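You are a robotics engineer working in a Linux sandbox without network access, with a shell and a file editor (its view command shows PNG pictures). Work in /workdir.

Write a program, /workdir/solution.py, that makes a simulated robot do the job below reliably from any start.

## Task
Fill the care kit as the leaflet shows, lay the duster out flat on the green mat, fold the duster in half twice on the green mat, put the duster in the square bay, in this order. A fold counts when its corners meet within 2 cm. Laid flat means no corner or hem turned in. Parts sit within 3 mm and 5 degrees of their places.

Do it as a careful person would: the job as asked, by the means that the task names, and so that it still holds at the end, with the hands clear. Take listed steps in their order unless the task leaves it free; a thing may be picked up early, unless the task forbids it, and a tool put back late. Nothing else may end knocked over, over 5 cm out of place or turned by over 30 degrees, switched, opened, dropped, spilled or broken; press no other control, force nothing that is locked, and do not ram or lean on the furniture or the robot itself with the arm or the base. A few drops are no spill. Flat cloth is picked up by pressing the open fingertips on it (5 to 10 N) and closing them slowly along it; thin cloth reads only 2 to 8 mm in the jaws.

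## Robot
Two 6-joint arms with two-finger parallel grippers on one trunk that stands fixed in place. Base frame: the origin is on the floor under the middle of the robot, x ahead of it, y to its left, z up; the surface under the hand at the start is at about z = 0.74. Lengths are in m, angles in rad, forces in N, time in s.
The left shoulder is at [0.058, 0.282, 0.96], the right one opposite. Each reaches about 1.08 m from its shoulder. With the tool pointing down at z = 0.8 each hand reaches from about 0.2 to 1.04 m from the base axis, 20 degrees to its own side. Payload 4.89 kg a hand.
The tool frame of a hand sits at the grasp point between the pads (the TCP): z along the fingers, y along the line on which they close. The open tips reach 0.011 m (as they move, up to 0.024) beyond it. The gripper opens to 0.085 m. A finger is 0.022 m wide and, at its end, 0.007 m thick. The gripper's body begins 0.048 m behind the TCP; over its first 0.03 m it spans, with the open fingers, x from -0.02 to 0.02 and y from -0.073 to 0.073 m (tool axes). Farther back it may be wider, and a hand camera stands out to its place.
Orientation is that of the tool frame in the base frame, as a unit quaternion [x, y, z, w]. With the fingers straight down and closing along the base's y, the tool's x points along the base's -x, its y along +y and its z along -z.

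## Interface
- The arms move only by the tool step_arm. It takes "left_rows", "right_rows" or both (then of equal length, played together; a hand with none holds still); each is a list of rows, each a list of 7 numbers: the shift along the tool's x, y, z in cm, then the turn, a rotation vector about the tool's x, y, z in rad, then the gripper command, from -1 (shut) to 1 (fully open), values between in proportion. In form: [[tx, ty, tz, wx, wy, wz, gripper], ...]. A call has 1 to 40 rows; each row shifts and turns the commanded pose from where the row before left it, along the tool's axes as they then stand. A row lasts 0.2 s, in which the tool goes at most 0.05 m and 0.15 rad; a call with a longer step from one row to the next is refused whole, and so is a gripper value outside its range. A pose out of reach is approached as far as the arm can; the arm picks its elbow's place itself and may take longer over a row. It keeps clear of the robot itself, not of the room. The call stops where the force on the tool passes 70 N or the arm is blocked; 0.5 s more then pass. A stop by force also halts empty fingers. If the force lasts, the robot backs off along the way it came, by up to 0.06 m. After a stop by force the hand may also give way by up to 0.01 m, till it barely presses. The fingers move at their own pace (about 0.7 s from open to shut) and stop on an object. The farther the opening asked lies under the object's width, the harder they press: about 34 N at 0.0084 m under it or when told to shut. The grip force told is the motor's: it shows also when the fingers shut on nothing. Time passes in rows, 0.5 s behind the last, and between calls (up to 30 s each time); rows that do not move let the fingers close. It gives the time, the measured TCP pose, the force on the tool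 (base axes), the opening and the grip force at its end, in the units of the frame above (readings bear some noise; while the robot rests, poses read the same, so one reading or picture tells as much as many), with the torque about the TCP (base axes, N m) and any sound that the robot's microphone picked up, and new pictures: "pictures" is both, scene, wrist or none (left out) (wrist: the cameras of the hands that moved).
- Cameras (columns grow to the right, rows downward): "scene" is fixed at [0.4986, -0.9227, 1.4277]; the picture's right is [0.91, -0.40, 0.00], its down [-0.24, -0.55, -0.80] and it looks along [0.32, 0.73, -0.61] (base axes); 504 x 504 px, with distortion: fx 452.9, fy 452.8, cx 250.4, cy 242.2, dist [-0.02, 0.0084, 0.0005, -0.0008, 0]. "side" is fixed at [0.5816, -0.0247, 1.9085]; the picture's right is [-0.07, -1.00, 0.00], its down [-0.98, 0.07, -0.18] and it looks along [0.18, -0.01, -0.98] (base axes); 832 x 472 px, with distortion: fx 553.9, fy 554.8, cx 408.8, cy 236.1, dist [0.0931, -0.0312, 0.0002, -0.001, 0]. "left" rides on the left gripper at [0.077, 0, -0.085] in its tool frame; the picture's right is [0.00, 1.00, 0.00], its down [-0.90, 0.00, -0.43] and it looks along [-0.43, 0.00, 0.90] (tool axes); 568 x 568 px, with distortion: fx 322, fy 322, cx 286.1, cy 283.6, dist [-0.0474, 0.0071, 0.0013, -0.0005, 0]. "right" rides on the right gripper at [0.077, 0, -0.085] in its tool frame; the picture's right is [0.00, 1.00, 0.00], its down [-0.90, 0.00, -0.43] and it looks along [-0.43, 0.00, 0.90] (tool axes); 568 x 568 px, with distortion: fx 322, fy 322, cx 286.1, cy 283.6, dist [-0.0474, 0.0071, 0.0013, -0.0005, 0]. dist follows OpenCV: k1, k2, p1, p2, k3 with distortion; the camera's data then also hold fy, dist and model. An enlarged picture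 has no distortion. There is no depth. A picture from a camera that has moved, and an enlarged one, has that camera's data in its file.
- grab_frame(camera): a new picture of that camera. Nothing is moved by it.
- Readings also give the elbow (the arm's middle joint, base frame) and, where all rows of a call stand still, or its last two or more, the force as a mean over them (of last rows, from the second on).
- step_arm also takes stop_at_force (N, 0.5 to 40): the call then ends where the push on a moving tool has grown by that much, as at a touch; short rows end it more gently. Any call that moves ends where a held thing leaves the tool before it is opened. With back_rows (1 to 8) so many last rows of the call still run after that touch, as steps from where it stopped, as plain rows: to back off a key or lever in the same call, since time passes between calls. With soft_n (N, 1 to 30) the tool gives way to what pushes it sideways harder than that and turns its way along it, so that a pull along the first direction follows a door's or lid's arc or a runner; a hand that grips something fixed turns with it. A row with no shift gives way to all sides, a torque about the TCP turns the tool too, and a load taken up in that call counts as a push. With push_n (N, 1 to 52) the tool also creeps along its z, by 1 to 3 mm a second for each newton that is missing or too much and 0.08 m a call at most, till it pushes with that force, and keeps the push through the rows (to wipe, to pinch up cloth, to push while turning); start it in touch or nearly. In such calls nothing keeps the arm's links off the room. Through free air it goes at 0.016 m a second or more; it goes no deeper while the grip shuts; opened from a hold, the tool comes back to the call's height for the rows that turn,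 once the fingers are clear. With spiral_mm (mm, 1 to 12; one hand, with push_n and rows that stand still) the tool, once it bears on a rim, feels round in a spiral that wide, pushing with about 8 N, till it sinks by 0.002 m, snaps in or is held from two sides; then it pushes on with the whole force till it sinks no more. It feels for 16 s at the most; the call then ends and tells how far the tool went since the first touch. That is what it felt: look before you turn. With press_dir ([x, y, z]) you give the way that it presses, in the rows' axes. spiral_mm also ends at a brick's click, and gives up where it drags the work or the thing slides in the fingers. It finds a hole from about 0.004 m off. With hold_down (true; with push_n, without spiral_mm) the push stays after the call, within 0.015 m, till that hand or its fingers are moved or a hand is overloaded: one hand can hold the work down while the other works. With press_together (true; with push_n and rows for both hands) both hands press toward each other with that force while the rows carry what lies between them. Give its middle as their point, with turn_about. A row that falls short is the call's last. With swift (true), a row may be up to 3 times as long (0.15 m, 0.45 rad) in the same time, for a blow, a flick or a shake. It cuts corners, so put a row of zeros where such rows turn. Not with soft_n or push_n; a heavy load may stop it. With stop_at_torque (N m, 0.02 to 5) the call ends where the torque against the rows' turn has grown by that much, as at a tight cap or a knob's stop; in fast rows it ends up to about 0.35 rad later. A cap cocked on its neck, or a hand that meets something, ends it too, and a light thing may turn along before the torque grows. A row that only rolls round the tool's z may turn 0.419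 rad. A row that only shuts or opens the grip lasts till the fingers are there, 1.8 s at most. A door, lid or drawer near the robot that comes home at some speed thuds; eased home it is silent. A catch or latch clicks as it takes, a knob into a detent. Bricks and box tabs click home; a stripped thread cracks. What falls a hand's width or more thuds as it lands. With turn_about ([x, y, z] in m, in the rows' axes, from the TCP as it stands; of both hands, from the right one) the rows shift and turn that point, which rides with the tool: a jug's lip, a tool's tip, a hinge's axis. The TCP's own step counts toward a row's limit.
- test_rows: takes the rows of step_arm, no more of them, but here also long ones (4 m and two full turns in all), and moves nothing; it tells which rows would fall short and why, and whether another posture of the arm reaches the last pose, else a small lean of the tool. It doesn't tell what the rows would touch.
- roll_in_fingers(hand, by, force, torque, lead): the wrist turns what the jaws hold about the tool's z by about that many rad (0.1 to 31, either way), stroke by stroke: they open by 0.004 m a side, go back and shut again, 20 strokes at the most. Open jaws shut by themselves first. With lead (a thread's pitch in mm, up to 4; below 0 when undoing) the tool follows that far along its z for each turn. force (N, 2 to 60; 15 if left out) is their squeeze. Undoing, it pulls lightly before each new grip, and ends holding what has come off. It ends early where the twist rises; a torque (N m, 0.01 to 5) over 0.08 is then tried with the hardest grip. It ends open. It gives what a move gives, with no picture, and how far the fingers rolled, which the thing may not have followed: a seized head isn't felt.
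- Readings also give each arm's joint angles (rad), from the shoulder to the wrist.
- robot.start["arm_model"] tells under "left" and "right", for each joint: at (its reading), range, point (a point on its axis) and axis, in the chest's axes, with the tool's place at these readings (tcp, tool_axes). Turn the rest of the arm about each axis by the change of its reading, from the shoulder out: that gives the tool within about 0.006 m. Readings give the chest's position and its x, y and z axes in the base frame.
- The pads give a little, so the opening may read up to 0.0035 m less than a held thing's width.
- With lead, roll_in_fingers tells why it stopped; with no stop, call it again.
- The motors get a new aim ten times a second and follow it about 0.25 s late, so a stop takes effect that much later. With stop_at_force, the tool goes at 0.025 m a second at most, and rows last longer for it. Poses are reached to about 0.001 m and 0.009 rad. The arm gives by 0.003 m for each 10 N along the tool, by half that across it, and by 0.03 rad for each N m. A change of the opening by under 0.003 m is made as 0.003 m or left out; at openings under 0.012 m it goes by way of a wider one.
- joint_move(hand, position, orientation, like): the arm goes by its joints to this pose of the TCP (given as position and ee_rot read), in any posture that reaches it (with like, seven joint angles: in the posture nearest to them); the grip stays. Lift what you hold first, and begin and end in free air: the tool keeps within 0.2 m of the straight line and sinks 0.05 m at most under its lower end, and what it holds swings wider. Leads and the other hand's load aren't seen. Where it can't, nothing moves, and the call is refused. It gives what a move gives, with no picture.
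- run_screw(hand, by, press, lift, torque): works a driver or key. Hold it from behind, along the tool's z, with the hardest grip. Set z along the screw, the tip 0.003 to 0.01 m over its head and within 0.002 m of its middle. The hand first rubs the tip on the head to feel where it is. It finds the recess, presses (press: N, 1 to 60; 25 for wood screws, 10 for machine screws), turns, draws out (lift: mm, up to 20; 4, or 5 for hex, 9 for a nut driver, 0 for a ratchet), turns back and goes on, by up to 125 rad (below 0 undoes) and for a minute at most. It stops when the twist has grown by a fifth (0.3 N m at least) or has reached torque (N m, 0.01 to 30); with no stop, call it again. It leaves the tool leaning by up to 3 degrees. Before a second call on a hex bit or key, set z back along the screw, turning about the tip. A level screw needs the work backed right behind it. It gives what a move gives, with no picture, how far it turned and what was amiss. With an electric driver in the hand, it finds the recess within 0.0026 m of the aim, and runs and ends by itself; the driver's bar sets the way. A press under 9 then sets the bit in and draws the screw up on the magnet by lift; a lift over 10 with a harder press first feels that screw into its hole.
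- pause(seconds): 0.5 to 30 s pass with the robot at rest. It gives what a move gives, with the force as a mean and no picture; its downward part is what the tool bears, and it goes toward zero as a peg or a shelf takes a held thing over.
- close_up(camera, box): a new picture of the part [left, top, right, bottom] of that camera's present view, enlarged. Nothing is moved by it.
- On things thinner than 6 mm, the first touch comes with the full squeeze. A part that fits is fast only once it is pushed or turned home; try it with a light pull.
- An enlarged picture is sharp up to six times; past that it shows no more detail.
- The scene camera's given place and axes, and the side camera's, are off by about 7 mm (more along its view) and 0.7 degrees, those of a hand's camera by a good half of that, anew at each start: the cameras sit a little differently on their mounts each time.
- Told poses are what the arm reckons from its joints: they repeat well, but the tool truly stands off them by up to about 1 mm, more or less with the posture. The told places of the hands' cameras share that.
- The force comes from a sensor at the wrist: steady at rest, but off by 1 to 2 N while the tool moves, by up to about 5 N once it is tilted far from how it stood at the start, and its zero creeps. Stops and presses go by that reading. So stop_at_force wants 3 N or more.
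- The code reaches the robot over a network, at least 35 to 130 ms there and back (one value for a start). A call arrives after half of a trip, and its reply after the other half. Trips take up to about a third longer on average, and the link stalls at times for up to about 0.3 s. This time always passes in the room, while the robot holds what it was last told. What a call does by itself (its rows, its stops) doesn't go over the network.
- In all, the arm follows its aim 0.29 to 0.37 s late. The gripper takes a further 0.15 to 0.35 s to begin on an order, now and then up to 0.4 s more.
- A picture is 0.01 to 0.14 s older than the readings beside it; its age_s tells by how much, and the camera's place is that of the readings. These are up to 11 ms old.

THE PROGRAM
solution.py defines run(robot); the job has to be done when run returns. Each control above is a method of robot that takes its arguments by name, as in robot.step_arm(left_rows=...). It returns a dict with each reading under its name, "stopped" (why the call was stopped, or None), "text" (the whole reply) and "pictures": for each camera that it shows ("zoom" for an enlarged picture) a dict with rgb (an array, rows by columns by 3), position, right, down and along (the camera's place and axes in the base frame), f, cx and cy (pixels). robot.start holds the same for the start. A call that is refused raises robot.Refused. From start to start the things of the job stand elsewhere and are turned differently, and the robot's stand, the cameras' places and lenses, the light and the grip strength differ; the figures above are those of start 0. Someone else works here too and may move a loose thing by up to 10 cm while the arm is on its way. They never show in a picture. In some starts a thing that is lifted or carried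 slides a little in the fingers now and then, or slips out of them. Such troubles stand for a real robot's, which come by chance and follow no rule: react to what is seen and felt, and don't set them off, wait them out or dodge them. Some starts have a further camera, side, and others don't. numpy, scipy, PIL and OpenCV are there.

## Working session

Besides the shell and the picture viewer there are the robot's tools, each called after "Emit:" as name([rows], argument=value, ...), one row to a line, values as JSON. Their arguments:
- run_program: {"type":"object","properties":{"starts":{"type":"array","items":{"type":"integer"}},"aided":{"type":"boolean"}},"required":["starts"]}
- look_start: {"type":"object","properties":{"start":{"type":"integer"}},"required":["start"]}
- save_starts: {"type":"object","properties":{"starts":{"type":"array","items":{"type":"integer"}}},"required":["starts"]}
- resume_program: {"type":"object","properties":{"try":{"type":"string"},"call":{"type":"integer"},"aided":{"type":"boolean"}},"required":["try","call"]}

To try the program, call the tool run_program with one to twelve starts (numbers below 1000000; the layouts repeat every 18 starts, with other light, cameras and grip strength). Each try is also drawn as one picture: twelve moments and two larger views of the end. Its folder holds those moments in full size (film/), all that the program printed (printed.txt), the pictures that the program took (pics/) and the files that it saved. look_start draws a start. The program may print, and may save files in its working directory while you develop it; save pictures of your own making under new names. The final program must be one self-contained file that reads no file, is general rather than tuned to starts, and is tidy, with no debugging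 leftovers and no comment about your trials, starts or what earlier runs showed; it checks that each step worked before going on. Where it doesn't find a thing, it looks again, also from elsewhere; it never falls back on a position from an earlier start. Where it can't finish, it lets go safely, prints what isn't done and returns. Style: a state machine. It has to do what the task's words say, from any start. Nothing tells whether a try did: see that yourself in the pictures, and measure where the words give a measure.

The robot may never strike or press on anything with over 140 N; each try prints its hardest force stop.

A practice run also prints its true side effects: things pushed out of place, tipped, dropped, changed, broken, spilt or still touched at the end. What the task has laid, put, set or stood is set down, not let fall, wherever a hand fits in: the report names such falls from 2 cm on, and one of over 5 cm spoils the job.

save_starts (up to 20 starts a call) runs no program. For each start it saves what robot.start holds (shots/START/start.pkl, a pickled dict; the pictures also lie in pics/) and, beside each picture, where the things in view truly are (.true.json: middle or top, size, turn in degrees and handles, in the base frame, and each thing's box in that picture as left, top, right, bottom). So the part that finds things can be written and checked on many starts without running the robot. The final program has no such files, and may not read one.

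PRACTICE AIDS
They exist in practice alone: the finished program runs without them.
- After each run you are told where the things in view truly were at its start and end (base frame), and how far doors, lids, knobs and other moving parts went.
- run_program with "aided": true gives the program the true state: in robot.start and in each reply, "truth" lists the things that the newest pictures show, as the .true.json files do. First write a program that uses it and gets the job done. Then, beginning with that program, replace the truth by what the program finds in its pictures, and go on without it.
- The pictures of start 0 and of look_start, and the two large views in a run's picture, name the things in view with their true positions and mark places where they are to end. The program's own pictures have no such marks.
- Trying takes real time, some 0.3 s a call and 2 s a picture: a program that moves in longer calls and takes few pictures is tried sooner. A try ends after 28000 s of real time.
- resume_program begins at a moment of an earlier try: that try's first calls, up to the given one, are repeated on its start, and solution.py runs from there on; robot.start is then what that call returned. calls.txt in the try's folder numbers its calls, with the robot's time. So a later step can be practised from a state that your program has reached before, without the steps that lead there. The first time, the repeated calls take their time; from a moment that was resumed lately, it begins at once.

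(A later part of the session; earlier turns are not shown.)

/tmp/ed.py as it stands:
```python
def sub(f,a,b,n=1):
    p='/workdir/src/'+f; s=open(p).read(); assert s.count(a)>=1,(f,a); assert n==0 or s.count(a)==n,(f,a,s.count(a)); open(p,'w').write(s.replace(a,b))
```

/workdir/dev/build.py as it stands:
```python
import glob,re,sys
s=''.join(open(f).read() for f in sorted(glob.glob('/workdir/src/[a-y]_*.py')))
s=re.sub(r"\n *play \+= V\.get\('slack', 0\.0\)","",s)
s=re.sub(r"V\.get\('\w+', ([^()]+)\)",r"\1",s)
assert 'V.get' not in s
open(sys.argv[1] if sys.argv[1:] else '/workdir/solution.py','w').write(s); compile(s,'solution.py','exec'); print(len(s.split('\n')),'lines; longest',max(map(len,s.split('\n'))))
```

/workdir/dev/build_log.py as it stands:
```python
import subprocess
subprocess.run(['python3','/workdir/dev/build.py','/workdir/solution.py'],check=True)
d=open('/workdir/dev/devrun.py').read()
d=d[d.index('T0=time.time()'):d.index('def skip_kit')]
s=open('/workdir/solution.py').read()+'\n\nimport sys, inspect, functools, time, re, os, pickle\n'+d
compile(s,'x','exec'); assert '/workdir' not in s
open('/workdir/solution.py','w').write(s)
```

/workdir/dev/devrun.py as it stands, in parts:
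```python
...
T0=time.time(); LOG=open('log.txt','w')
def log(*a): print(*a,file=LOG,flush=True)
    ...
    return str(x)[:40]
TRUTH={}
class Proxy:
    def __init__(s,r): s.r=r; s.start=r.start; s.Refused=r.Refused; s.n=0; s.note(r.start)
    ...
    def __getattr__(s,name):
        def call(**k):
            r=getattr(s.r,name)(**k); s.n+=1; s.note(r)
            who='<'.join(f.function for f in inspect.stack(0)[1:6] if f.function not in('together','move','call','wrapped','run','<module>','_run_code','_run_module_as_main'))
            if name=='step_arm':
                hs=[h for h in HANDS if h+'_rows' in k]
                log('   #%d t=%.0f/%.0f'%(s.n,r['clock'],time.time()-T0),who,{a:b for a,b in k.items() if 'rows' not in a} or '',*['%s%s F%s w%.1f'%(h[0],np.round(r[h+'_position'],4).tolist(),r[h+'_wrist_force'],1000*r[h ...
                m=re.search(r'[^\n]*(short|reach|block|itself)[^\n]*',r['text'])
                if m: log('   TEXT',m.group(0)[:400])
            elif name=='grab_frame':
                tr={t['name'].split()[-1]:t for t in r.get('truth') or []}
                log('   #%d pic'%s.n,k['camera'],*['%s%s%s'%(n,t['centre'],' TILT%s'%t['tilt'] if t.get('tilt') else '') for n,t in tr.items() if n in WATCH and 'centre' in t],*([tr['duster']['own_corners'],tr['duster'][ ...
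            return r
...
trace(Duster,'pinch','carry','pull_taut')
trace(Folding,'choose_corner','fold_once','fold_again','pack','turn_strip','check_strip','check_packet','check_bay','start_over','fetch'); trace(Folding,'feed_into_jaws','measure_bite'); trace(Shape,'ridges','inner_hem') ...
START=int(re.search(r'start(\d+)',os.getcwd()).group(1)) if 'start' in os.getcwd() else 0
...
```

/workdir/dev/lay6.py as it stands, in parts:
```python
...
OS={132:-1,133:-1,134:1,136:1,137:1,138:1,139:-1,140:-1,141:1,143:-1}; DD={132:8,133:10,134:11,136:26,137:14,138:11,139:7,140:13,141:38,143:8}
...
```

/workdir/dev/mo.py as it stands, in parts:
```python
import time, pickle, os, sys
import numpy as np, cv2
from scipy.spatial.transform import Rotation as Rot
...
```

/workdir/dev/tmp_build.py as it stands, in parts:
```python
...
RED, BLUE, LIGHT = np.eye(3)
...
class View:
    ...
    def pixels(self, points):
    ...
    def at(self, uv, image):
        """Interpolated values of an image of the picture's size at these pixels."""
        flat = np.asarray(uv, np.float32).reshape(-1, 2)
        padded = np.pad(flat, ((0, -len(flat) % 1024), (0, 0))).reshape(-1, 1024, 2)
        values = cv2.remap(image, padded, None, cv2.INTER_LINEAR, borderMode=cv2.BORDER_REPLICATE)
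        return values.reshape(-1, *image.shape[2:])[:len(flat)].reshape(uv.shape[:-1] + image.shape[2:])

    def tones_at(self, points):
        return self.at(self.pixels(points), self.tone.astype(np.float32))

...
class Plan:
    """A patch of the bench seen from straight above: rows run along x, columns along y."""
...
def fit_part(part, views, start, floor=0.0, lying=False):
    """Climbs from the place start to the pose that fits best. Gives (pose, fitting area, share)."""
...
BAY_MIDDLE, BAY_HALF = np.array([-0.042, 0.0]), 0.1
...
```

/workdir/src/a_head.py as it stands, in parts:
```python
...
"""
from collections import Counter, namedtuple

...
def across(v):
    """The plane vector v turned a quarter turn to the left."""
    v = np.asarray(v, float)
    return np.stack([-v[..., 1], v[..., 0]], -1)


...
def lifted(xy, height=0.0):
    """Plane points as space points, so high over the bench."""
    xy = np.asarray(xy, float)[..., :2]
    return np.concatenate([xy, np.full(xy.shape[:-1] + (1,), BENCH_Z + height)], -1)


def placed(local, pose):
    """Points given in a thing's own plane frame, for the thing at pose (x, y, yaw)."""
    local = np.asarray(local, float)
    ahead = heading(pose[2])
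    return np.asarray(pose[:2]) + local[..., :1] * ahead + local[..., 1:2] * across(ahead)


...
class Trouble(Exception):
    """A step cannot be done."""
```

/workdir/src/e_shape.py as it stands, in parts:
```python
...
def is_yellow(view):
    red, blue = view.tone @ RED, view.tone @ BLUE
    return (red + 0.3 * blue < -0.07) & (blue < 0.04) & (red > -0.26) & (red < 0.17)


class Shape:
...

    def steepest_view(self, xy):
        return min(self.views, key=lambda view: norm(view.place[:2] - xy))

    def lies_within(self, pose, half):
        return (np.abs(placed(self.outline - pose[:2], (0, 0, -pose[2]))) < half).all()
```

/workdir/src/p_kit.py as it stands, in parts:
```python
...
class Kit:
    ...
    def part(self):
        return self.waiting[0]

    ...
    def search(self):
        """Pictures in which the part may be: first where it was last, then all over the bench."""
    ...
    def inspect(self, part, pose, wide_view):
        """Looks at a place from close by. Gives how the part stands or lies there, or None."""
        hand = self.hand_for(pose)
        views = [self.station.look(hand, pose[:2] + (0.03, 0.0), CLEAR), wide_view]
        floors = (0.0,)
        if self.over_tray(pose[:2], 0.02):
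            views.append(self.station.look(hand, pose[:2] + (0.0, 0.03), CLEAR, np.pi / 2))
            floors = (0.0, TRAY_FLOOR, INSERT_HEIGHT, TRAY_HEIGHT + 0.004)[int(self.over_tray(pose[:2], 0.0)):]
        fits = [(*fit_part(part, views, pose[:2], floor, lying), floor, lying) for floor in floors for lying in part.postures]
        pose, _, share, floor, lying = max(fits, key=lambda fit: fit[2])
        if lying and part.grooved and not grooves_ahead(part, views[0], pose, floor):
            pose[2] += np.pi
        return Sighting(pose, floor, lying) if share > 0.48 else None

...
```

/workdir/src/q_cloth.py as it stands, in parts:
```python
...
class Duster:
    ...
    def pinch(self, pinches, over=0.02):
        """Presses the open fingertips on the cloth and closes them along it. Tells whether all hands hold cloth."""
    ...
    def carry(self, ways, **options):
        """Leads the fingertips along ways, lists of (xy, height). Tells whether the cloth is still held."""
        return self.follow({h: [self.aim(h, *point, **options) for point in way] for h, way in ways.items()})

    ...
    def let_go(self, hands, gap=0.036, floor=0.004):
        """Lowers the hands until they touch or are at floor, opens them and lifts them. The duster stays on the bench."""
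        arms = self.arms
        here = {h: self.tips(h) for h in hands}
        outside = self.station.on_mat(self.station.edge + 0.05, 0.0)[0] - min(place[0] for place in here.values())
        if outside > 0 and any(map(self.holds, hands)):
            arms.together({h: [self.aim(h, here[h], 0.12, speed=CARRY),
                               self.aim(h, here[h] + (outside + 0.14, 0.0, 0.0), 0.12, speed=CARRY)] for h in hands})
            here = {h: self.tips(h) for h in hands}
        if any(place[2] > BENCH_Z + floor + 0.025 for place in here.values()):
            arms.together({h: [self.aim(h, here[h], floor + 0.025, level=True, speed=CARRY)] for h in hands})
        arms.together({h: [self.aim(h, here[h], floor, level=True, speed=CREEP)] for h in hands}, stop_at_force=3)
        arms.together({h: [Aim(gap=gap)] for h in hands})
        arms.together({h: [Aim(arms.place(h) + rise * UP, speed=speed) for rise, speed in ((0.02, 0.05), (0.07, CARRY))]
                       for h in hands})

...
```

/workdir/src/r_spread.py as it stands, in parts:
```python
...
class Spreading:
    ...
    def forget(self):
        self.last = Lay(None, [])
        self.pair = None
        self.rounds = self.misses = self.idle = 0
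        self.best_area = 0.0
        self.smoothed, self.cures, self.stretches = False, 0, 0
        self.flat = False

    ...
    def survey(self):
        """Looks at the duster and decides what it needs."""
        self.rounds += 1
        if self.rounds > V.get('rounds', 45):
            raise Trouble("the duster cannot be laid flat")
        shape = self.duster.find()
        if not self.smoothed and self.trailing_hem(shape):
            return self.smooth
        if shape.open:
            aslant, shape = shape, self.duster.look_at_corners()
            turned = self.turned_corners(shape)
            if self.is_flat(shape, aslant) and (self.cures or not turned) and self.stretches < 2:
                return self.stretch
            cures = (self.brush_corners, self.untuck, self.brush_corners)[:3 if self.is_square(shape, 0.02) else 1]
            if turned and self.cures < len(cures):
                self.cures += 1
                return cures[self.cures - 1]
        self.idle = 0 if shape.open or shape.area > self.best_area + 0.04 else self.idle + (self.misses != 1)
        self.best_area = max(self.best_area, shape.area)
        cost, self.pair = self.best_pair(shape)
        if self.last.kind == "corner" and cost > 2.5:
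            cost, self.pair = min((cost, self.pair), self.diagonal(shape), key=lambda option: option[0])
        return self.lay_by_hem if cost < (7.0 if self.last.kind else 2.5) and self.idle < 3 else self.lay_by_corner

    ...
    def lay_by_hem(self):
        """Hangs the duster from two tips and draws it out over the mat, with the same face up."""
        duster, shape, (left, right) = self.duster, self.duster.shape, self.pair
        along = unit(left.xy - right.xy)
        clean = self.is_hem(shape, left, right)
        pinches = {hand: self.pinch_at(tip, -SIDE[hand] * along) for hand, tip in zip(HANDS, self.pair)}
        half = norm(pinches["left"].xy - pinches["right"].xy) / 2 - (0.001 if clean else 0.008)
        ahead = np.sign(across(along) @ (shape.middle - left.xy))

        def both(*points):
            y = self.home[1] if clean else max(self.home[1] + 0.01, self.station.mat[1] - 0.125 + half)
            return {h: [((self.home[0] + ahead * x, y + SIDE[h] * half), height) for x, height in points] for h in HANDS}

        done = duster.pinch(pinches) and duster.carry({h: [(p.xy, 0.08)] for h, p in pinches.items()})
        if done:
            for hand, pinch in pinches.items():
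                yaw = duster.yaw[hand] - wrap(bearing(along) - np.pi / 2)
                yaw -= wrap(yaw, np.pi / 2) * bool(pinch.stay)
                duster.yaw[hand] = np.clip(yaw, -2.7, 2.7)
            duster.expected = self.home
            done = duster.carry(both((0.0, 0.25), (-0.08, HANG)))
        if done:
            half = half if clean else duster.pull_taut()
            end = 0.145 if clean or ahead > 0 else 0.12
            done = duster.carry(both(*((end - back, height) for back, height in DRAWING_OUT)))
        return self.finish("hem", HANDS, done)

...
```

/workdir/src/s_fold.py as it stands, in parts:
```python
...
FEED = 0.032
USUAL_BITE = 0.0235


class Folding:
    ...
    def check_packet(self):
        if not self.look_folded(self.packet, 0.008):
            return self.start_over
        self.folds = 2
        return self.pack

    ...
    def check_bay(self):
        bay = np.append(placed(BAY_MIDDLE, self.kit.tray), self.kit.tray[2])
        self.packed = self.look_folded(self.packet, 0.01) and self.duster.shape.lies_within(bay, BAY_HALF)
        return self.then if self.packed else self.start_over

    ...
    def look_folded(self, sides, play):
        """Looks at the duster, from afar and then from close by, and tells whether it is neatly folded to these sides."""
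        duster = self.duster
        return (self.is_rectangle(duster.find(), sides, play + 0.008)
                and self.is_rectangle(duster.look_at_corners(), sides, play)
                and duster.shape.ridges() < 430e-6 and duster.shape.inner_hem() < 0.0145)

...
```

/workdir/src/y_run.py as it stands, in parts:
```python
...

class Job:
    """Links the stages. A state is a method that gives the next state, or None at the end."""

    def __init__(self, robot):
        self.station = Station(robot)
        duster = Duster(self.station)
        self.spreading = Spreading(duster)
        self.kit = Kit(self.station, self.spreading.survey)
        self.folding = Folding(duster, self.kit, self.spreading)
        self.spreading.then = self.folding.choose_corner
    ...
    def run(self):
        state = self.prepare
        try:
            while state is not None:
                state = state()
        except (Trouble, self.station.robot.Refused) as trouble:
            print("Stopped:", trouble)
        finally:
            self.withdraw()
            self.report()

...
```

```bash
cd /workdir; cat > dev/lays.py <<'E'
import re,glob,ast,sys
for d in sorted(glob.glob('/workdir/runs/07[46]_*')):
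    L=open(d+'/log.txt').read().split('\n'); a=None; pend=None; out=[]; X=''; P=''; drop=False
    for l in L:
        if l.startswith('SHAPE'):
            b=float(re.search(r'area ([\d.]+)',l).group(1))
            if pend: out.append(pend+'>%.0f'%(100*b)); pend=None
            a=b; drop=False; X=''
        if l.startswith('pinch('): P=l
        if l.startswith('carry(') and l.endswith('False'): drop=True
        m=re.search(r'follow<carry<lay_by_hem  l\[([\d.]+)',l)
        if m: X=m.group(1)[2:4]
        if l.startswith('lay_by_hem'): pend='%.0f[%s]'%(100*a,'miss' if P.endswith('False') else 'drop' if drop else 'x'+X)
        if l.startswith('lay_by_corner'): pend='C'
    print(d[-3:],' '.join(out))
E
python3 dev/lays.py
cat > /tmp/e3.py <<'E'
exec(open('/tmp/ed.py').read())
sub('q_cloth.py','self.station.edge + 0.05, 0.0)[0]','self.station.edge + 0.025, 0.0)[0]')
sub('q_cloth.py','(outside + 0.14, 0.0, 0.0)','(outside + 0.165, 0.0, 0.0)')
sub('p_kit.py','''        fits = [(*fit_part(part, views, pose[:2], floor, lying), floor, lying) for floor in floors for lying in part.postures]
        pose, _, share, floor, lying = max(fits, key=lambda fit: fit[2])
''','''        fits = [max(((*fit_part(part, views, pose[:2], floor, lying), floor, lying) for floor in floors), key=lambda fit: fit[2])
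                for lying in part.postures]
        pose, _, share, floor, lying = max(fits, key=lambda fit: fit[1] * (fit[2] - 0.45))
''')
sub('p_kit.py','''Gives how the part stands or lies there, or None."""''','''Gives how the part stands or lies there, whichever explains more, or None."""''')
sub('e_shape.py','''    def steepest_view(self, xy):
''','''    def lump(self, signs):
        """How much cloth near a corner has the pale sheen of a steep slope, in square metres: a crumpled layer raises it so."""
        plan = Plan((0.033, 0.033), 0.027, 0.027, 0.001)
        points = lifted(placed((self.half - plan.xy) * signs, self.pose), 0.01)
        view = self.steepest_view(points[0, 0, :2])
        pale = ndimage.gaussian_filter(view.tones_at(points) @ BLUE, 1.0)
        cloth = view.at(view.pixels(points), cv2.erode(is_yellow(view).astype(np.float32), np.ones((5, 5)))) > 0.9
        return np.sum(cloth & (pale > np.median(pale) + 0.2)) * plan.cell ** 2

    def steepest_view(self, xy):
''')
sub('s_fold.py','''        if not self.look_folded(self.packet, 0.008):
''','''        if not self.look_folded(self.packet, 0.008) or self.duster.shape.lump((1.0, self.open_side)) > 2 * LUMP:
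''')
sub('s_fold.py','''        self.packed = self.look_folded(self.packet, 0.01) and self.duster.shape.lies_within(bay, BAY_HALF)
''','''        self.packed = (self.look_folded(self.packet, 0.01) and self.duster.shape.lies_within(bay, BAY_HALF)
                       and self.duster.shape.lump((-self.open_side, 1.0)) < LUMP)
''')
sub('s_fold.py','''USUAL_BITE = 0.0235
''','''USUAL_BITE = 0.0235
LUMP = 150e-6
''')
sub('r_spread.py','self.rounds = self.misses = self.idle = 0','self.rounds = self.misses = self.idle = self.relays = 0')
sub('r_spread.py',"V.get('rounds', 45)","V.get('rounds', 150)")
sub('r_spread.py','''        self.idle = 0 if shape.open or''','''            self.relays += not self.misses
            if self.relays % 4 == 0 and not self.misses:
                return self.lay_by_corner
        self.idle = 0 if shape.open or''')
sub('r_spread.py','''        """Hangs the duster from two tips and draws it out over the mat, with the same face up."""
''','''        """Hangs the duster from two tips and draws it out over the mat. It is turned over if the same face up has not helped."""
''')
sub('r_spread.py','''        ahead = np.sign(across(along) @ (shape.middle - left.xy))
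''','''        ahead = np.sign(across(along) @ (shape.middle - left.xy)) * (-1 if shape.open and self.relays % 4 == 2 else 1)
''')
sub('a_head.py','from collections import','import time\nfrom collections import')
sub('y_run.py','''class Job:
''','''TIME_LIMIT = 25000.0


class Job:
''')
sub('y_run.py','''        state = self.prepare
        try:
            while state is not None:
                state = state()
''','''        state, deadline = self.prepare, time.time() + TIME_LIMIT
        try:
            while state is not None:
                if time.time() > deadline:
                    raise Trouble("the time is up")
                state = state()
''')
sub('../dev/devrun.py',"'ridges','inner_hem'","'ridges','inner_hem','lump'")
sub('../dev/devrun.py',"            r=getattr(s.r,name)(**k); s.n+=1","            if time.time()-T0>HARD[0]: HARD[0]=1e9; raise Trouble('the time is up')\n            r=getattr(s.r,name)(**k); s.n+=1")
sub('../dev/devrun.py',"TRUTH={}\n","TRUTH={}; HARD=[1e9]\n")
E
python3 /tmp/e3.py; sed -n '/def survey/,/def smooth/p' src/r_spread.py
python3 - <<'E'
s=open('/workdir/dev/lay6.py').read(); a=s.index("            tgt="); s=s[:a]+"            print(st,l[6:9],round(1e6*s.lump((-OS[st],1.0) if bay else (1.0,OS[st]))),end='; ')\n"; open('/workdir/dev/lay7.py','w').write(s)
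E
python3 dev/lay7.py 076
```

```text
120 C>44 44[x90]>47 47[x64]>48 48[x64]>83
121 C>31 31[x64]>66 66[x90]>92
122 C>28 C>37 37[x64]>45 45[x91]>65 65[x64]>94
123 C>30 30[x64]>48 48[x90]>95 97[x90]>96 97[x90]>96
124 C>45 45[x91]>54 54[x64]>87
125 C>44 44[x64]>46 46[x90]>87 85[x61]>40 40[x62]>31 31[x91]>65 C>39 39[miss]>39 39[x64]>47 47[drop]>49 49[x90]>91
126 C>37 37[x90]>48 48[drop]>54 54[x64]>87
127 C>32 32[miss]>35 35[x90]>40 40[x64]>48 48[x91]>49 49[x64]>46 46[x91]>50 C>36 36[x90]>42 42[x64]>45 45[x64]>46 46[x64]>91
128 C>45 45[x91]>45 45[x64]>93
129 C>33 33[x91]>27 27[miss]>29 C>33 33[x64]>45 45[x91]>72 72[x64]>94 92[x91]>94
130 C>37 37[x64]>42 42[x90]>93 95[x90]>92
131 C>32 32[x64]>72 72[x90]>95
132 C>36 36[x90]>40 40[x64]>81 81[x61]>39 39[x90]>62 62[miss]>63 63[x62]>37 C>40 40[x64]>44 44[x90]>72 72[x62]>39 39[x90]>39 39[miss]>39 39[x90]>44 C>35 35[miss]>35 35[x64]>46 46[x90]>45 45[x90]>53 53[x64]>86 87[drop]>70 70[x64]>87 C>43 43[x90]>58 58[x64]>93 98[x61]>39 39[x90]>38 38[x90]>70 C>36 36[x90]>55 55[x90]>77 77[x61]>40 40[drop]>38 38[x61]>27 27[miss]>26 26[x64]>55 C>37 37[x90]>45 45[x64]>51 51[x64]>51 51[x61]>28 28[x64]>66 66[x90]>89
133 C>45 45[x90]>44 44[x64]>82 82[x62]>37 37[x64]>52 52[drop]>61 61[x91]>90
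134 C>31 31[x64]>49 49[x90]>89
135 
136 C>53 53[x90]>41 41[x64]>44 44[drop]>46 46[x64]>42 C>48 48[x90]>41 41[x64]>89 94[x90]>94 96[drop]>68 68[x90]>94
137 C>26 26[x64]>37 37[x90]>73 73[x64]>84
138 C>37 37[x91]>48 48[x64]>95
139 C>39 39[x90]>49 49[x64]>83 83[x61]>40 40[miss]>39 39[x64]>56 56[miss]>55 55[x90]>89 91[x61]>36 36[x90]>58 58[x64]>86 94[x90]>92
140 C>33 33[x90]>38 38[miss]>40 40[x64]>41 41[x90]>90
141 C>27 27[x90]>41 41[x64]>93
142 C>41 41[x90]>73 73[x61]>37 37[x61]>32 32[x90]>59 C>48 48[miss]>48 48[x90]>44 44[x64]>91 96[x90]>93 96[x61]>35 35[x61]>27 27[x61]>33 C>27 27[x90]>41 41[x64]>53 53[x90]>90 95[x90]>94 96[drop]>90 90[x61]>35 35[drop]>31 31[miss]>33 33[x90]>34 C>34 34[x64]>47 47[x90]>45 45[x64]>73 73[drop]>56 56[x61]>45 45[x64]>62 62[x90]>91
143 C>39 39[x64]>69 69[x91]>95
    def survey(self):
        """Looks at the duster and decides what it needs."""
        self.rounds += 1
        if self.rounds > V.get('rounds', 150):
            raise Trouble("the duster cannot be laid flat")
        shape = self.duster.find()
        if not self.smoothed and self.trailing_hem(shape):
            return self.smooth
        if shape.open:
            aslant, shape = shape, self.duster.look_at_corners()
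            turned = self.turned_corners(shape)
            if self.is_flat(shape, aslant) and (self.cures or not turned) and self.stretches < 2:
                return self.stretch
            cures = (self.brush_corners, self.untuck, self.brush_corners)[:3 if self.is_square(shape, 0.02) else 1]
            if turned and self.cures < len(cures):
                self.cures += 1
                return cures[self.cures - 1]
            self.relays += not self.misses
            if self.relays % 4 == 0 and not self.misses:
                return self.lay_by_corner
        self.idle = 0 if shape.open or shape.area > self.best_area + 0.04 else self.idle + (self.misses != 1)
        self.best_area = max(self.best_area, shape.area)
        cost, self.pair = self.best_pair(shape)
        if self.last.kind == "corner" and cost > 2.5:
            cost, self.pair = min((cost, self.pair), self.diagonal(shape), key=lambda option: option[0])
        return self.lay_by_hem if cost < (7.0 if self.last.kind else 2.5) and self.idle < 3 else self.lay_by_corner

    def smooth(self):
132 pac 0; 132 pac 0; 132 bay 0; 133 pac 0; 133 bay 0; 134 pac 0; 134 bay 0; 136 pac 456; 136 bay 229; 137 pac 0; 137 bay 0; 138 pac 0; 138 bay 0; 139 pac 0; 139 bay 0; 140 pac 32; 140 bay 0; 141 pac 619; 141 bay 166; 143 pac 0; 143 bay 0; 
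```

```bash
cd /workdir; python3 dev/build.py /workdir/dev/final.py; python3 dev/build_log.py; printf '\nTIME_LIMIT=5600.0; HARD[0]=5750\n' >> solution.py; python3 - <<'E'
import os; os.chdir('/tmp/x_start5')
import runpy; g=runpy.run_path('/workdir/solution.py'); print('ok',g['TIME_LIMIT'],g['HARD'])
E
```

```text
1996 lines; longest 140
1996 lines; longest 140
ok 5600.0 [5750]
```

Emit:
run_program(starts=[144,145,146,147,148,149,150,151,152,153,154,155])

```text
start 144: the program ran to its end; ended at 939 s after 394 calls; force stops 0; side effects: none; picture: runs/077_start144/film.png
truly, at the start (base frame, m): wax tin middle [0.717, 0.124, 0.753], turned -7.0 degrees; horsehair brush middle [0.655, 0.313, 0.756], turned 100.0 degrees; balm bottle middle [0.783, 0.352, 0.779], turned 119.0 degrees; edge slicker middle [0.623, 0.407, 0.771], turned -7.0 degrees; duster middle [0.932, 0.204, 0.762], its own corners [[0.94, 0.323, 0.745], [0.909, 0.206, 0.741], [1.024, 0.117, 0.741], [0.875, 0.274, 0.76]], 20% lying open; green mat top [0.79, -0.11, 0.74], turned -90.0 degrees; square bay top [0.738, -0.42, 0.745], turned -90.0 degrees
truly, at the end (base frame, m): wax tin middle [0.882, -0.354, 0.758], turned -7.0 degrees; horsehair brush middle [0.883, -0.411, 0.761], turned 90.0 degrees; balm bottle middle [0.883, -0.456, 0.784], turned 119.0 degrees; edge slicker middle [0.882, -0.499, 0.776], turned -8.0 degrees; duster middle [0.738, -0.423, 0.75], its own corners [[0.801, -0.351, 0.754], [0.807, -0.353, 0.746], [0.8, -0.347, 0.754], [0.74, -0.394, 0.749]], 26% lying open; green mat top [0.79, -0.11, 0.74], turned -90.0 degrees; square bay top [0.738, -0.42, 0.745], turned -90.0 degrees; care kit tray middle [0.78, -0.42, 0.751],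 turned -90.0 degrees; door lever middle [0.389, 0.672, 1.021], turned to -0.0 degrees (shut 0.0, open 40.0)
truly, parts that move: door lever turns from 0 (shut) to 40 (open) degrees: -0 at the start, -0 to -0 on the way, -0 at the end
The kit is filled, and the folded duster is in its bay.

start 145: the program ran to its end; ended at 872 s after 381 calls; force stops 0; side effects: none; picture: runs/077_start145/film.png
truly, at the start (base frame, m): wax tin middle [0.648, 0.208, 0.753], turned 125.0 degrees; horsehair brush middle [0.775, 0.412, 0.756], turned -111.0 degrees; balm bottle middle [0.661, 0.297, 0.779], turned -122.0 degrees; edge slicker middle [0.644, 0.377, 0.771], turned 76.0 degrees; duster middle [0.904, 0.266, 0.764], its own corners [[0.924, 0.386, 0.745], [0.893, 0.266, 0.741], [0.989, 0.158, 0.741], [0.868, 0.337, 0.78]], 20% lying open; green mat top [0.79, -0.01, 0.74], turned -90.0 degrees; square bay top [0.738, -0.32, 0.745], turned -90.0 degrees
truly, at the end (base frame, m): wax tin middle [0.881, -0.255, 0.758], turned 125.0 degrees; horsehair brush middle [0.881, -0.312, 0.761], turned -90.0 degrees; balm bottle middle [0.882, -0.358, 0.784], turned -119.0 degrees; edge slicker middle [0.881, -0.4, 0.776], turned 77.0 degrees; duster middle [0.731, -0.327, 0.749], its own corners [[0.663, -0.258, 0.75], [0.66, -0.257, 0.749], [0.659, -0.257, 0.746], [0.667, -0.262, 0.76]], 26% lying open; green mat top [0.79, -0.01, 0.74], turned -90.0 degrees; square bay top [0.737, -0.32, 0.745], turned -90.0 degrees; care kit tray middle [0.779, -0.32, 0.751], turned -90.0 degrees; door lever middle [0.389, 0.772, 1.021], turned to -0.0 degrees (shut 0.0, open 40.0)
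truly, parts that move: door lever turns from 0 (shut) to 40 (open) degrees: -0 at the start, -0 to -0 on the way, -0 at the end
The kit is filled, and the folded duster is in its bay.

start 146: the program ran to its end; ended at 2710 s after 1056 calls; force stops 0; side effects: none; picture: runs/077_start146/film.png
truly, at the start (base frame, m): wax tin middle [0.65, 0.256, 0.753], turned -92.0 degrees; horsehair brush middle [0.724, 0.436, 0.756], turned 81.0 degrees; balm bottle middle [0.719, 0.243, 0.779], turned 159.0 degrees; edge slicker middle [0.715, 0.308, 0.771], turned 84.0 degrees; duster middle [0.882, 0.293, 0.758], its own corners [[0.834, 0.402, 0.741], [0.89, 0.309, 0.741], [0.984, 0.25, 0.741], [0.81, 0.273, 0.741]], 23% lying open; green mat top [0.79, -0.01, 0.74], turned -90.0 degrees; square bay top [0.738, -0.32, 0.745], turned -90.0 degrees
truly, at the end (base frame, m): wax tin middle [0.884, -0.255, 0.758], turned -88.0 degrees; horsehair brush middle [0.882, -0.312, 0.761], turned 89.0 degrees; balm bottle middle [0.882, -0.357, 0.784], turned 169.0 degrees; edge slicker middle [0.882, -0.4, 0.776], turned 79.0 degrees; duster middle [0.762, -0.073, 0.743], its own corners [[0.907, -0.142, 0.741], [0.616, -0.139, 0.746], [0.613, -0.137, 0.746], [0.899, -0.14, 0.745]], 51% lying open; green mat top [0.79, -0.01, 0.74], turned -90.0 degrees; square bay top [0.737, -0.318, 0.745], turned -91.0 degrees; care kit tray middle [0.78, -0.319, 0.751], turned -91.0 degrees; door lever middle [0.389, 0.772, 1.021], turned to -0.0 degrees (shut 0.0, open 40.0)
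truly, parts that move: door lever turns from 0 (shut) to 40 (open) degrees: -0 at the start, -0 to -0 on the way, -0 at the end
Stopped: the time is up
Not done: the duster is not folded twice; the duster is not in the bay

start 147: the program ran to its end; ended at 1027 s after 456 calls; force stops 0; side effects: none; picture: runs/077_start147/film.png
truly, at the start (base frame, m): wax tin middle [0.725, 0.244, 0.753], turned -62.0 degrees; horsehair brush middle [0.645, 0.254, 0.756], turned 6.0 degrees; balm bottle middle [0.671, 0.442, 0.779], turned -17.0 degrees; edge slicker middle [0.757, 0.354, 0.771], turned 117.0 degrees; duster middle [0.907, 0.333, 0.762], its own corners [[0.869, 0.446, 0.741], [0.887, 0.329, 0.741], [0.985, 0.302, 0.742], [0.839, 0.326, 0.741]], 18% lying open; green mat top [0.79, 0.04, 0.74], turned -90.0 degrees; square bay top [0.738, -0.27, 0.745], turned -90.0 degrees; care kit tray middle [0.78, -0.27, 0.751], turned -90.0 degrees
truly, at the end (base frame, m): wax tin middle [0.883, -0.204, 0.758], turned -63.0 degrees; horsehair brush middle [0.882, -0.261, 0.761], turned 89.0 degrees; balm bottle middle [0.882, -0.308, 0.784], turned -17.0 degrees; edge slicker middle [0.882, -0.349, 0.776], turned 117.0 degrees; duster middle [0.738, -0.27, 0.749], its own corners [[0.805, -0.198, 0.753], [0.807, -0.205, 0.752], [0.808, -0.203, 0.746], [0.808, -0.202, 0.748]], 25% lying open; green mat top [0.79, 0.04, 0.74], turned -90.0 degrees; square bay top [0.738, -0.27, 0.745], turned -90.0 degrees; care kit tray middle [0.78, -0.27, 0.751], turned -90.0 degrees; door lever middle [0.389, 0.822, 1.021], turned to -0.0 degrees (shut 0.0, open 40.0)
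truly, parts that move: door lever turns from 0 (shut) to 40 (open) degrees: -0 at the start, -0 to -0 on the way, -0 at the end
The kit is filled, and the folded duster is in its bay.

start 148: the program ran to its end; ended at 2134 s after 868 calls; force stops 0; side effects: none; picture: runs/077_start148/film.png
truly, at the start (base frame, m): wax tin middle [0.737, 0.375, 0.753], turned -107.0 degrees; horsehair brush middle [0.655, 0.277, 0.756], turned 103.0 degrees; balm bottle middle [0.735, 0.095, 0.779], turned -133.0 degrees; edge slicker middle [0.689, 0.195, 0.771], turned -44.0 degrees; duster middle [0.901, 0.139, 0.76], its own corners [[0.847, 0.231, 0.741], [0.878, 0.127, 0.741], [1.02, 0.078, 0.746], [0.834, 0.138, 0.741]], 20% lying open; green mat top [0.79, -0.11, 0.74], turned -90.0 degrees; square bay top [0.738, -0.42, 0.745], turned -90.0 degrees; care kit tray middle [0.78, -0.42, 0.751], turned -90.0 degrees
truly, at the end (base frame, m): wax tin middle [0.882, -0.354, 0.758], turned -101.0 degrees; horsehair brush middle [0.882, -0.411, 0.761], turned 90.0 degrees; balm bottle middle [0.883, -0.456, 0.784], turned -130.0 degrees; edge slicker middle [0.882, -0.499, 0.776], turned -37.0 degrees; duster middle [0.675, -0.058, 0.751], its own corners [[0.727, -0.026, 0.744], [0.657, 0.125, 0.752], [0.809, -0.076, 0.748], [0.676, -0.234, 0.75]], 42% lying open; green mat top [0.79, -0.11, 0.74], turned -90.0 degrees; square bay top [0.738, -0.42, 0.745], turned -90.0 degrees; care kit tray middle [0.78, -0.42, 0.751], turned -90.0 degrees
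Stopped: the time is up
Not done: the duster is not laid flat; the duster is not folded twice; the duster is not in the bay

start 149: the program ran to its end; ended at 816 s after 350 calls; force stops 0; side effects: none; picture: runs/077_start149/film.png
truly, at the start (base frame, m): wax tin middle [0.761, 0.271, 0.753], turned -130.0 degrees; horsehair brush middle [0.619, 0.165, 0.756], turned -153.0 degrees; balm bottle middle [0.717, 0.155, 0.779], turned 28.0 degrees; edge slicker middle [0.801, 0.351, 0.771], turned -61.0 degrees; duster middle [0.873, 0.178, 0.758], its own corners [[0.896, 0.301, 0.741], [0.901, 0.198, 0.741], [0.909, 0.027, 0.741], [0.828, 0.225, 0.742]], 28% lying open; green mat top [0.79, -0.11, 0.74], turned -90.0 degrees; square bay top [0.738, -0.42, 0.745], turned -90.0 degrees; care kit tray middle [0.78, -0.42, 0.751], turned -90.0 degrees
truly, at the end (base frame, m): wax tin middle [0.882, -0.355, 0.758], turned -131.0 degrees; horsehair brush middle [0.882, -0.412, 0.761], turned -90.0 degrees; balm bottle middle [0.883, -0.459, 0.784], turned 27.0 degrees; edge slicker middle [0.882, -0.5, 0.776], turned -60.0 degrees; duster middle [0.737, -0.421, 0.749], its own corners [[0.8, -0.346, 0.746], [0.802, -0.35, 0.746], [0.811, -0.353, 0.753], [0.81, -0.353, 0.751]], 27% lying open; green mat top [0.79, -0.11, 0.74], turned -90.0 degrees; square bay top [0.737, -0.42, 0.745], turned -90.0 degrees; care kit tray middle [0.78, -0.42, 0.751], turned -90.0 degrees; door lever middle [0.389, 0.672, 1.021], turned to -0.0 degrees (shut 0.0, open 40.0)
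truly, parts that move: door lever turns from 0 (shut) to 40 (open) degrees: -0 at the start, -0 to -0 on the way, -0 at the end
The kit is filled, and the folded duster is in its bay.

start 150: the program ran to its end; ended at 1482 s after 619 calls; force stops 0; side effects: none; picture: runs/077_start150/film.png
truly, at the start (base frame, m): wax tin middle [0.645, 0.245, 0.753], turned -101.0 degrees; horsehair brush middle [0.695, 0.333, 0.756], turned 3.0 degrees; balm bottle middle [0.677, 0.44, 0.779], turned -100.0 degrees; edge slicker middle [0.719, 0.254, 0.771], turned -26.0 degrees; duster middle [0.878, 0.357, 0.759], its own corners [[0.849, 0.472, 0.741], [0.886, 0.369, 0.741], [0.976, 0.265, 0.741], [0.866, 0.414, 0.781]], 23% lying open; green mat top [0.79, 0.04, 0.74], turned -90.0 degrees; square bay top [0.738, -0.27, 0.745], turned -90.0 degrees; care kit tray middle [0.78, -0.27, 0.751], turned -90.0 degrees
truly, at the end (base frame, m): wax tin middle [0.883, -0.204, 0.758], turned -101.0 degrees; horsehair brush middle [0.883, -0.26, 0.761], turned 90.0 degrees; balm bottle middle [0.883, -0.307, 0.784], turned -99.0 degrees; edge slicker middle [0.883, -0.348, 0.776], turned -27.0 degrees; duster middle [0.736, -0.272, 0.749], its own corners [[0.666, -0.199, 0.749], [0.665, -0.204, 0.746], [0.671, -0.203, 0.756], [0.668, -0.205, 0.755]], 27% lying open; green mat top [0.79, 0.04, 0.74], turned -90.0 degrees; square bay top [0.738, -0.27, 0.745], turned -90.0 degrees; care kit tray middle [0.78, -0.27, 0.751], turned -90.0 degrees
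The kit is filled, and the folded duster is in its bay.

start 151: the program ran to its end; ended at 976 s after 409 calls; force stops 0; side effects: none; picture: runs/077_start151/film.png
truly, at the start (base frame, m): wax tin middle [0.757, 0.08, 0.753], turned 15.0 degrees; horsehair brush middle [0.734, 0.421, 0.756], turned 161.0 degrees; balm bottle middle [0.712, 0.317, 0.779], turned 154.0 degrees; edge slicker middle [0.654, 0.25, 0.771], turned -138.0 degrees; duster middle [0.909, 0.246, 0.764], its own corners [[0.899, 0.364, 0.743], [0.932, 0.26, 0.741], [1.003, 0.158, 0.741], [0.856, 0.279, 0.758]], 19% lying open; green mat top [0.79, -0.01, 0.74], turned -90.0 degrees; square bay top [0.738, -0.32, 0.745], turned -90.0 degrees; care kit tray middle [0.78, -0.32, 0.751], turned -90.0 degrees
truly, at the end (base frame, m): wax tin middle [0.884, -0.254, 0.758], turned 15.0 degrees; horsehair brush middle [0.884, -0.31, 0.761], turned 90.0 degrees; balm bottle middle [0.884, -0.356, 0.784], turned 154.0 degrees; edge slicker middle [0.883, -0.398, 0.776], turned 147.0 degrees; duster middle [0.74, -0.322, 0.749], its own corners [[0.806, -0.248, 0.749], [0.806, -0.251, 0.75], [0.807, -0.252, 0.753], [0.807, -0.252, 0.746]], 26% lying open; green mat top [0.79, -0.01, 0.74], turned -90.0 degrees; square bay top [0.738, -0.32, 0.745], turned -90.0 degrees; care kit tray middle [0.78, -0.32, 0.751], turned -90.0 degrees; door lever middle [0.389, 0.772, 1.021], turned to -0.0 degrees (shut 0.0, open 40.0)
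truly, parts that move: door lever turns from 0 (shut) to 40 (open) degrees: -0 at the start, -0 to -0 on the way, -0 at the end
The kit is filled, and the folded duster is in its bay.

start 152: the program ran to its end; ended at 915 s after 380 calls; force stops 0; side effects: none; picture: runs/077_start152/film.png
truly, at the start (base frame, m): wax tin middle [0.599, 0.109, 0.753], turned -32.0 degrees; horsehair brush middle [0.726, 0.311, 0.756], turned 166.0 degrees; balm bottle middle [0.708, 0.154, 0.779], turned -64.0 degrees; edge slicker middle [0.606, 0.276, 0.771], turned 16.0 degrees; duster middle [0.925, 0.159, 0.758], its own corners [[0.902, 0.267, 0.741], [0.908, 0.163, 0.741], [1.028, 0.046, 0.741], [0.827, 0.156, 0.741]], 31% lying open; green mat top [0.79, -0.11, 0.74], turned -90.0 degrees; square bay top [0.738, -0.42, 0.745], turned -90.0 degrees; care kit tray middle [0.78, -0.42, 0.751], turned -90.0 degrees
truly, at the end (base frame, m): wax tin middle [0.883, -0.354, 0.758], turned -33.0 degrees; horsehair brush middle [0.883, -0.41, 0.761], turned 90.0 degrees; balm bottle middle [0.884, -0.456, 0.784], turned -64.0 degrees; edge slicker middle [0.883, -0.498, 0.776], turned 16.0 degrees; duster middle [0.734, -0.418, 0.749], its own corners [[0.662, -0.355, 0.747], [0.662, -0.354, 0.76], [0.665, -0.347, 0.755], [0.66, -0.357, 0.754]], 26% lying open; green mat top [0.79, -0.11, 0.74], turned -90.0 degrees; square bay top [0.738, -0.42, 0.745], turned -90.0 degrees; care kit tray middle [0.78, -0.42, 0.751], turned -90.0 degrees
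The kit is filled, and the folded duster is in its bay.

start 153: the program ran to its end; ended at 1052 s after 435 calls; force stops 0; side effects: none; picture: runs/077_start153/film.png
truly, at the start (base frame, m): wax tin middle [0.632, 0.248, 0.753], turned 54.0 degrees; horsehair brush middle [0.633, 0.386, 0.756], turned -170.0 degrees; balm bottle middle [0.713, 0.309, 0.779], turned 73.0 degrees; edge slicker middle [0.752, 0.253, 0.771], turned 0.0 degrees; duster middle [0.918, 0.38, 0.761], its own corners [[0.906, 0.497, 0.742], [0.922, 0.397, 0.741], [1.011, 0.267, 0.741], [0.853, 0.414, 0.748]], 20% lying open; green mat top [0.79, 0.04, 0.74], turned -90.0 degrees; square bay top [0.738, -0.27, 0.745], turned -90.0 degrees; care kit tray middle [0.78, -0.27, 0.751], turned -90.0 degrees
truly, at the end (base frame, m): wax tin middle [0.885, -0.203, 0.758], turned 54.0 degrees; horsehair brush middle [0.884, -0.26, 0.761], turned -90.0 degrees; balm bottle middle [0.885, -0.306, 0.784], turned 74.0 degrees; edge slicker middle [0.885, -0.348, 0.776], turned 0.0 degrees; duster middle [0.74, -0.274, 0.749], its own corners [[0.804, -0.205, 0.755], [0.806, -0.201, 0.746], [0.802, -0.203, 0.747], [0.806, -0.205, 0.746]], 26% lying open; green mat top [0.79, 0.04, 0.74], turned -90.0 degrees; square bay top [0.738, -0.27, 0.745], turned -90.0 degrees; care kit tray middle [0.781, -0.27, 0.751], turned -90.0 degrees; door lever middle [0.389, 0.822, 1.021], turned to -0.0 degrees (shut 0.0, open 40.0)
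truly, parts that move: door lever turns from 0 (shut) to 40 (open) degrees: -0 at the start, -0 to -0 on the way, -0 at the end
The kit is filled, and the folded duster is in its bay.

start 154: the program ran to its end; ended at 834 s after 353 calls; force stops 0; side effects: none; picture: runs/077_start154/film.png
truly, at the start (base frame, m): wax tin middle [0.703, 0.125, 0.753], turned -79.0 degrees; horsehair brush middle [0.764, 0.264, 0.756], turned 173.0 degrees; balm bottle middle [0.825, 0.404, 0.779], turned -2.0 degrees; edge slicker middle [0.633, 0.197, 0.771], turned -123.0 degrees; duster middle [0.896, 0.14, 0.76], its own corners [[0.869, 0.259, 0.741], [0.862, 0.141, 0.741], [0.998, 0.04, 0.741], [0.838, 0.138, 0.741]], 23% lying open; green mat top [0.79, -0.11, 0.74], turned -90.0 degrees; square bay top [0.738, -0.42, 0.745], turned -90.0 degrees; care kit tray middle [0.78, -0.42, 0.751], turned -90.0 degrees; care kit leaflet middle [1.08, -0.304, 0.873], turned -83.0 degrees
truly, at the end (base frame, m): wax tin middle [0.883, -0.353, 0.758], turned -79.0 degrees; horsehair brush middle [0.883, -0.41, 0.761], turned 90.0 degrees; balm bottle middle [0.884, -0.456, 0.784], turned -3.0 degrees; edge slicker middle [0.883, -0.498, 0.776], turned -124.0 degrees; duster middle [0.732, -0.419, 0.749], its own corners [[0.659, -0.354, 0.746], [0.658, -0.357, 0.753], [0.662, -0.351, 0.75], [0.662, -0.355, 0.748]], 26% lying open; green mat top [0.79, -0.11, 0.74], turned -90.0 degrees; square bay top [0.738, -0.42, 0.745], turned -90.0 degrees; care kit tray middle [0.78, -0.42, 0.751], turned -90.0 degrees; door lever middle [0.389, 0.672, 1.021], turned to -0.0 degrees (shut 0.0, open 40.0)
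truly, parts that move: door lever turns from 0 (shut) to 40 (open) degrees: -0 at the start, -0 to -0 on the way, -0 at the end
The kit is filled, and the folded duster is in its bay.

start 155: the program ran to its end; ended at 1098 s after 444 calls; force stops 0; side effects: none; picture: runs/077_start155/film.png
truly, at the start (base frame, m): wax tin middle [0.68, 0.097, 0.753], turned -55.0 degrees; horsehair brush middle [0.765, 0.266, 0.756], turned 81.0 degrees; balm bottle middle [0.664, 0.328, 0.779], turned 53.0 degrees; edge slicker middle [0.706, 0.194, 0.771], turned -118.0 degrees; duster middle [0.932, 0.16, 0.759], its own corners [[0.89, 0.26, 0.741], [0.92, 0.167, 0.741], [1.008, 0.124, 0.745], [0.856, 0.118, 0.741]], 22% lying open; green mat top [0.79, -0.11, 0.74], turned -90.0 degrees; square bay top [0.738, -0.42, 0.745], turned -90.0 degrees; care kit tray middle [0.78, -0.42, 0.751], turned -90.0 degrees
truly, at the end (base frame, m): wax tin middle [0.884, -0.352, 0.758], turned -55.0 degrees; horsehair brush middle [0.885, -0.408, 0.761], turned 90.0 degrees; balm bottle middle [0.884, -0.454, 0.784], turned 53.0 degrees; edge slicker middle [0.884, -0.497, 0.776], turned -123.0 degrees; duster middle [0.74, -0.418, 0.749], its own corners [[0.804, -0.347, 0.749], [0.806, -0.346, 0.747], [0.808, -0.348, 0.746], [0.805, -0.348, 0.751]], 26% lying open; green mat top [0.79, -0.11, 0.74], turned -90.0 degrees; square bay top [0.739, -0.418, 0.745], turned -90.0 degrees; care kit tray middle [0.781, -0.418, 0.751], turned -90.0 degrees; door lever middle [0.389, 0.672, 1.021], turned to -0.0 degrees (shut 0.0, open 40.0)
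truly, parts that move: door lever turns from 0 (shut) to 40 (open) degrees: -0 at the start, -0 to -0 on the way, -0 at the end
The kit is filled, and the folded duster is in its bay.
```

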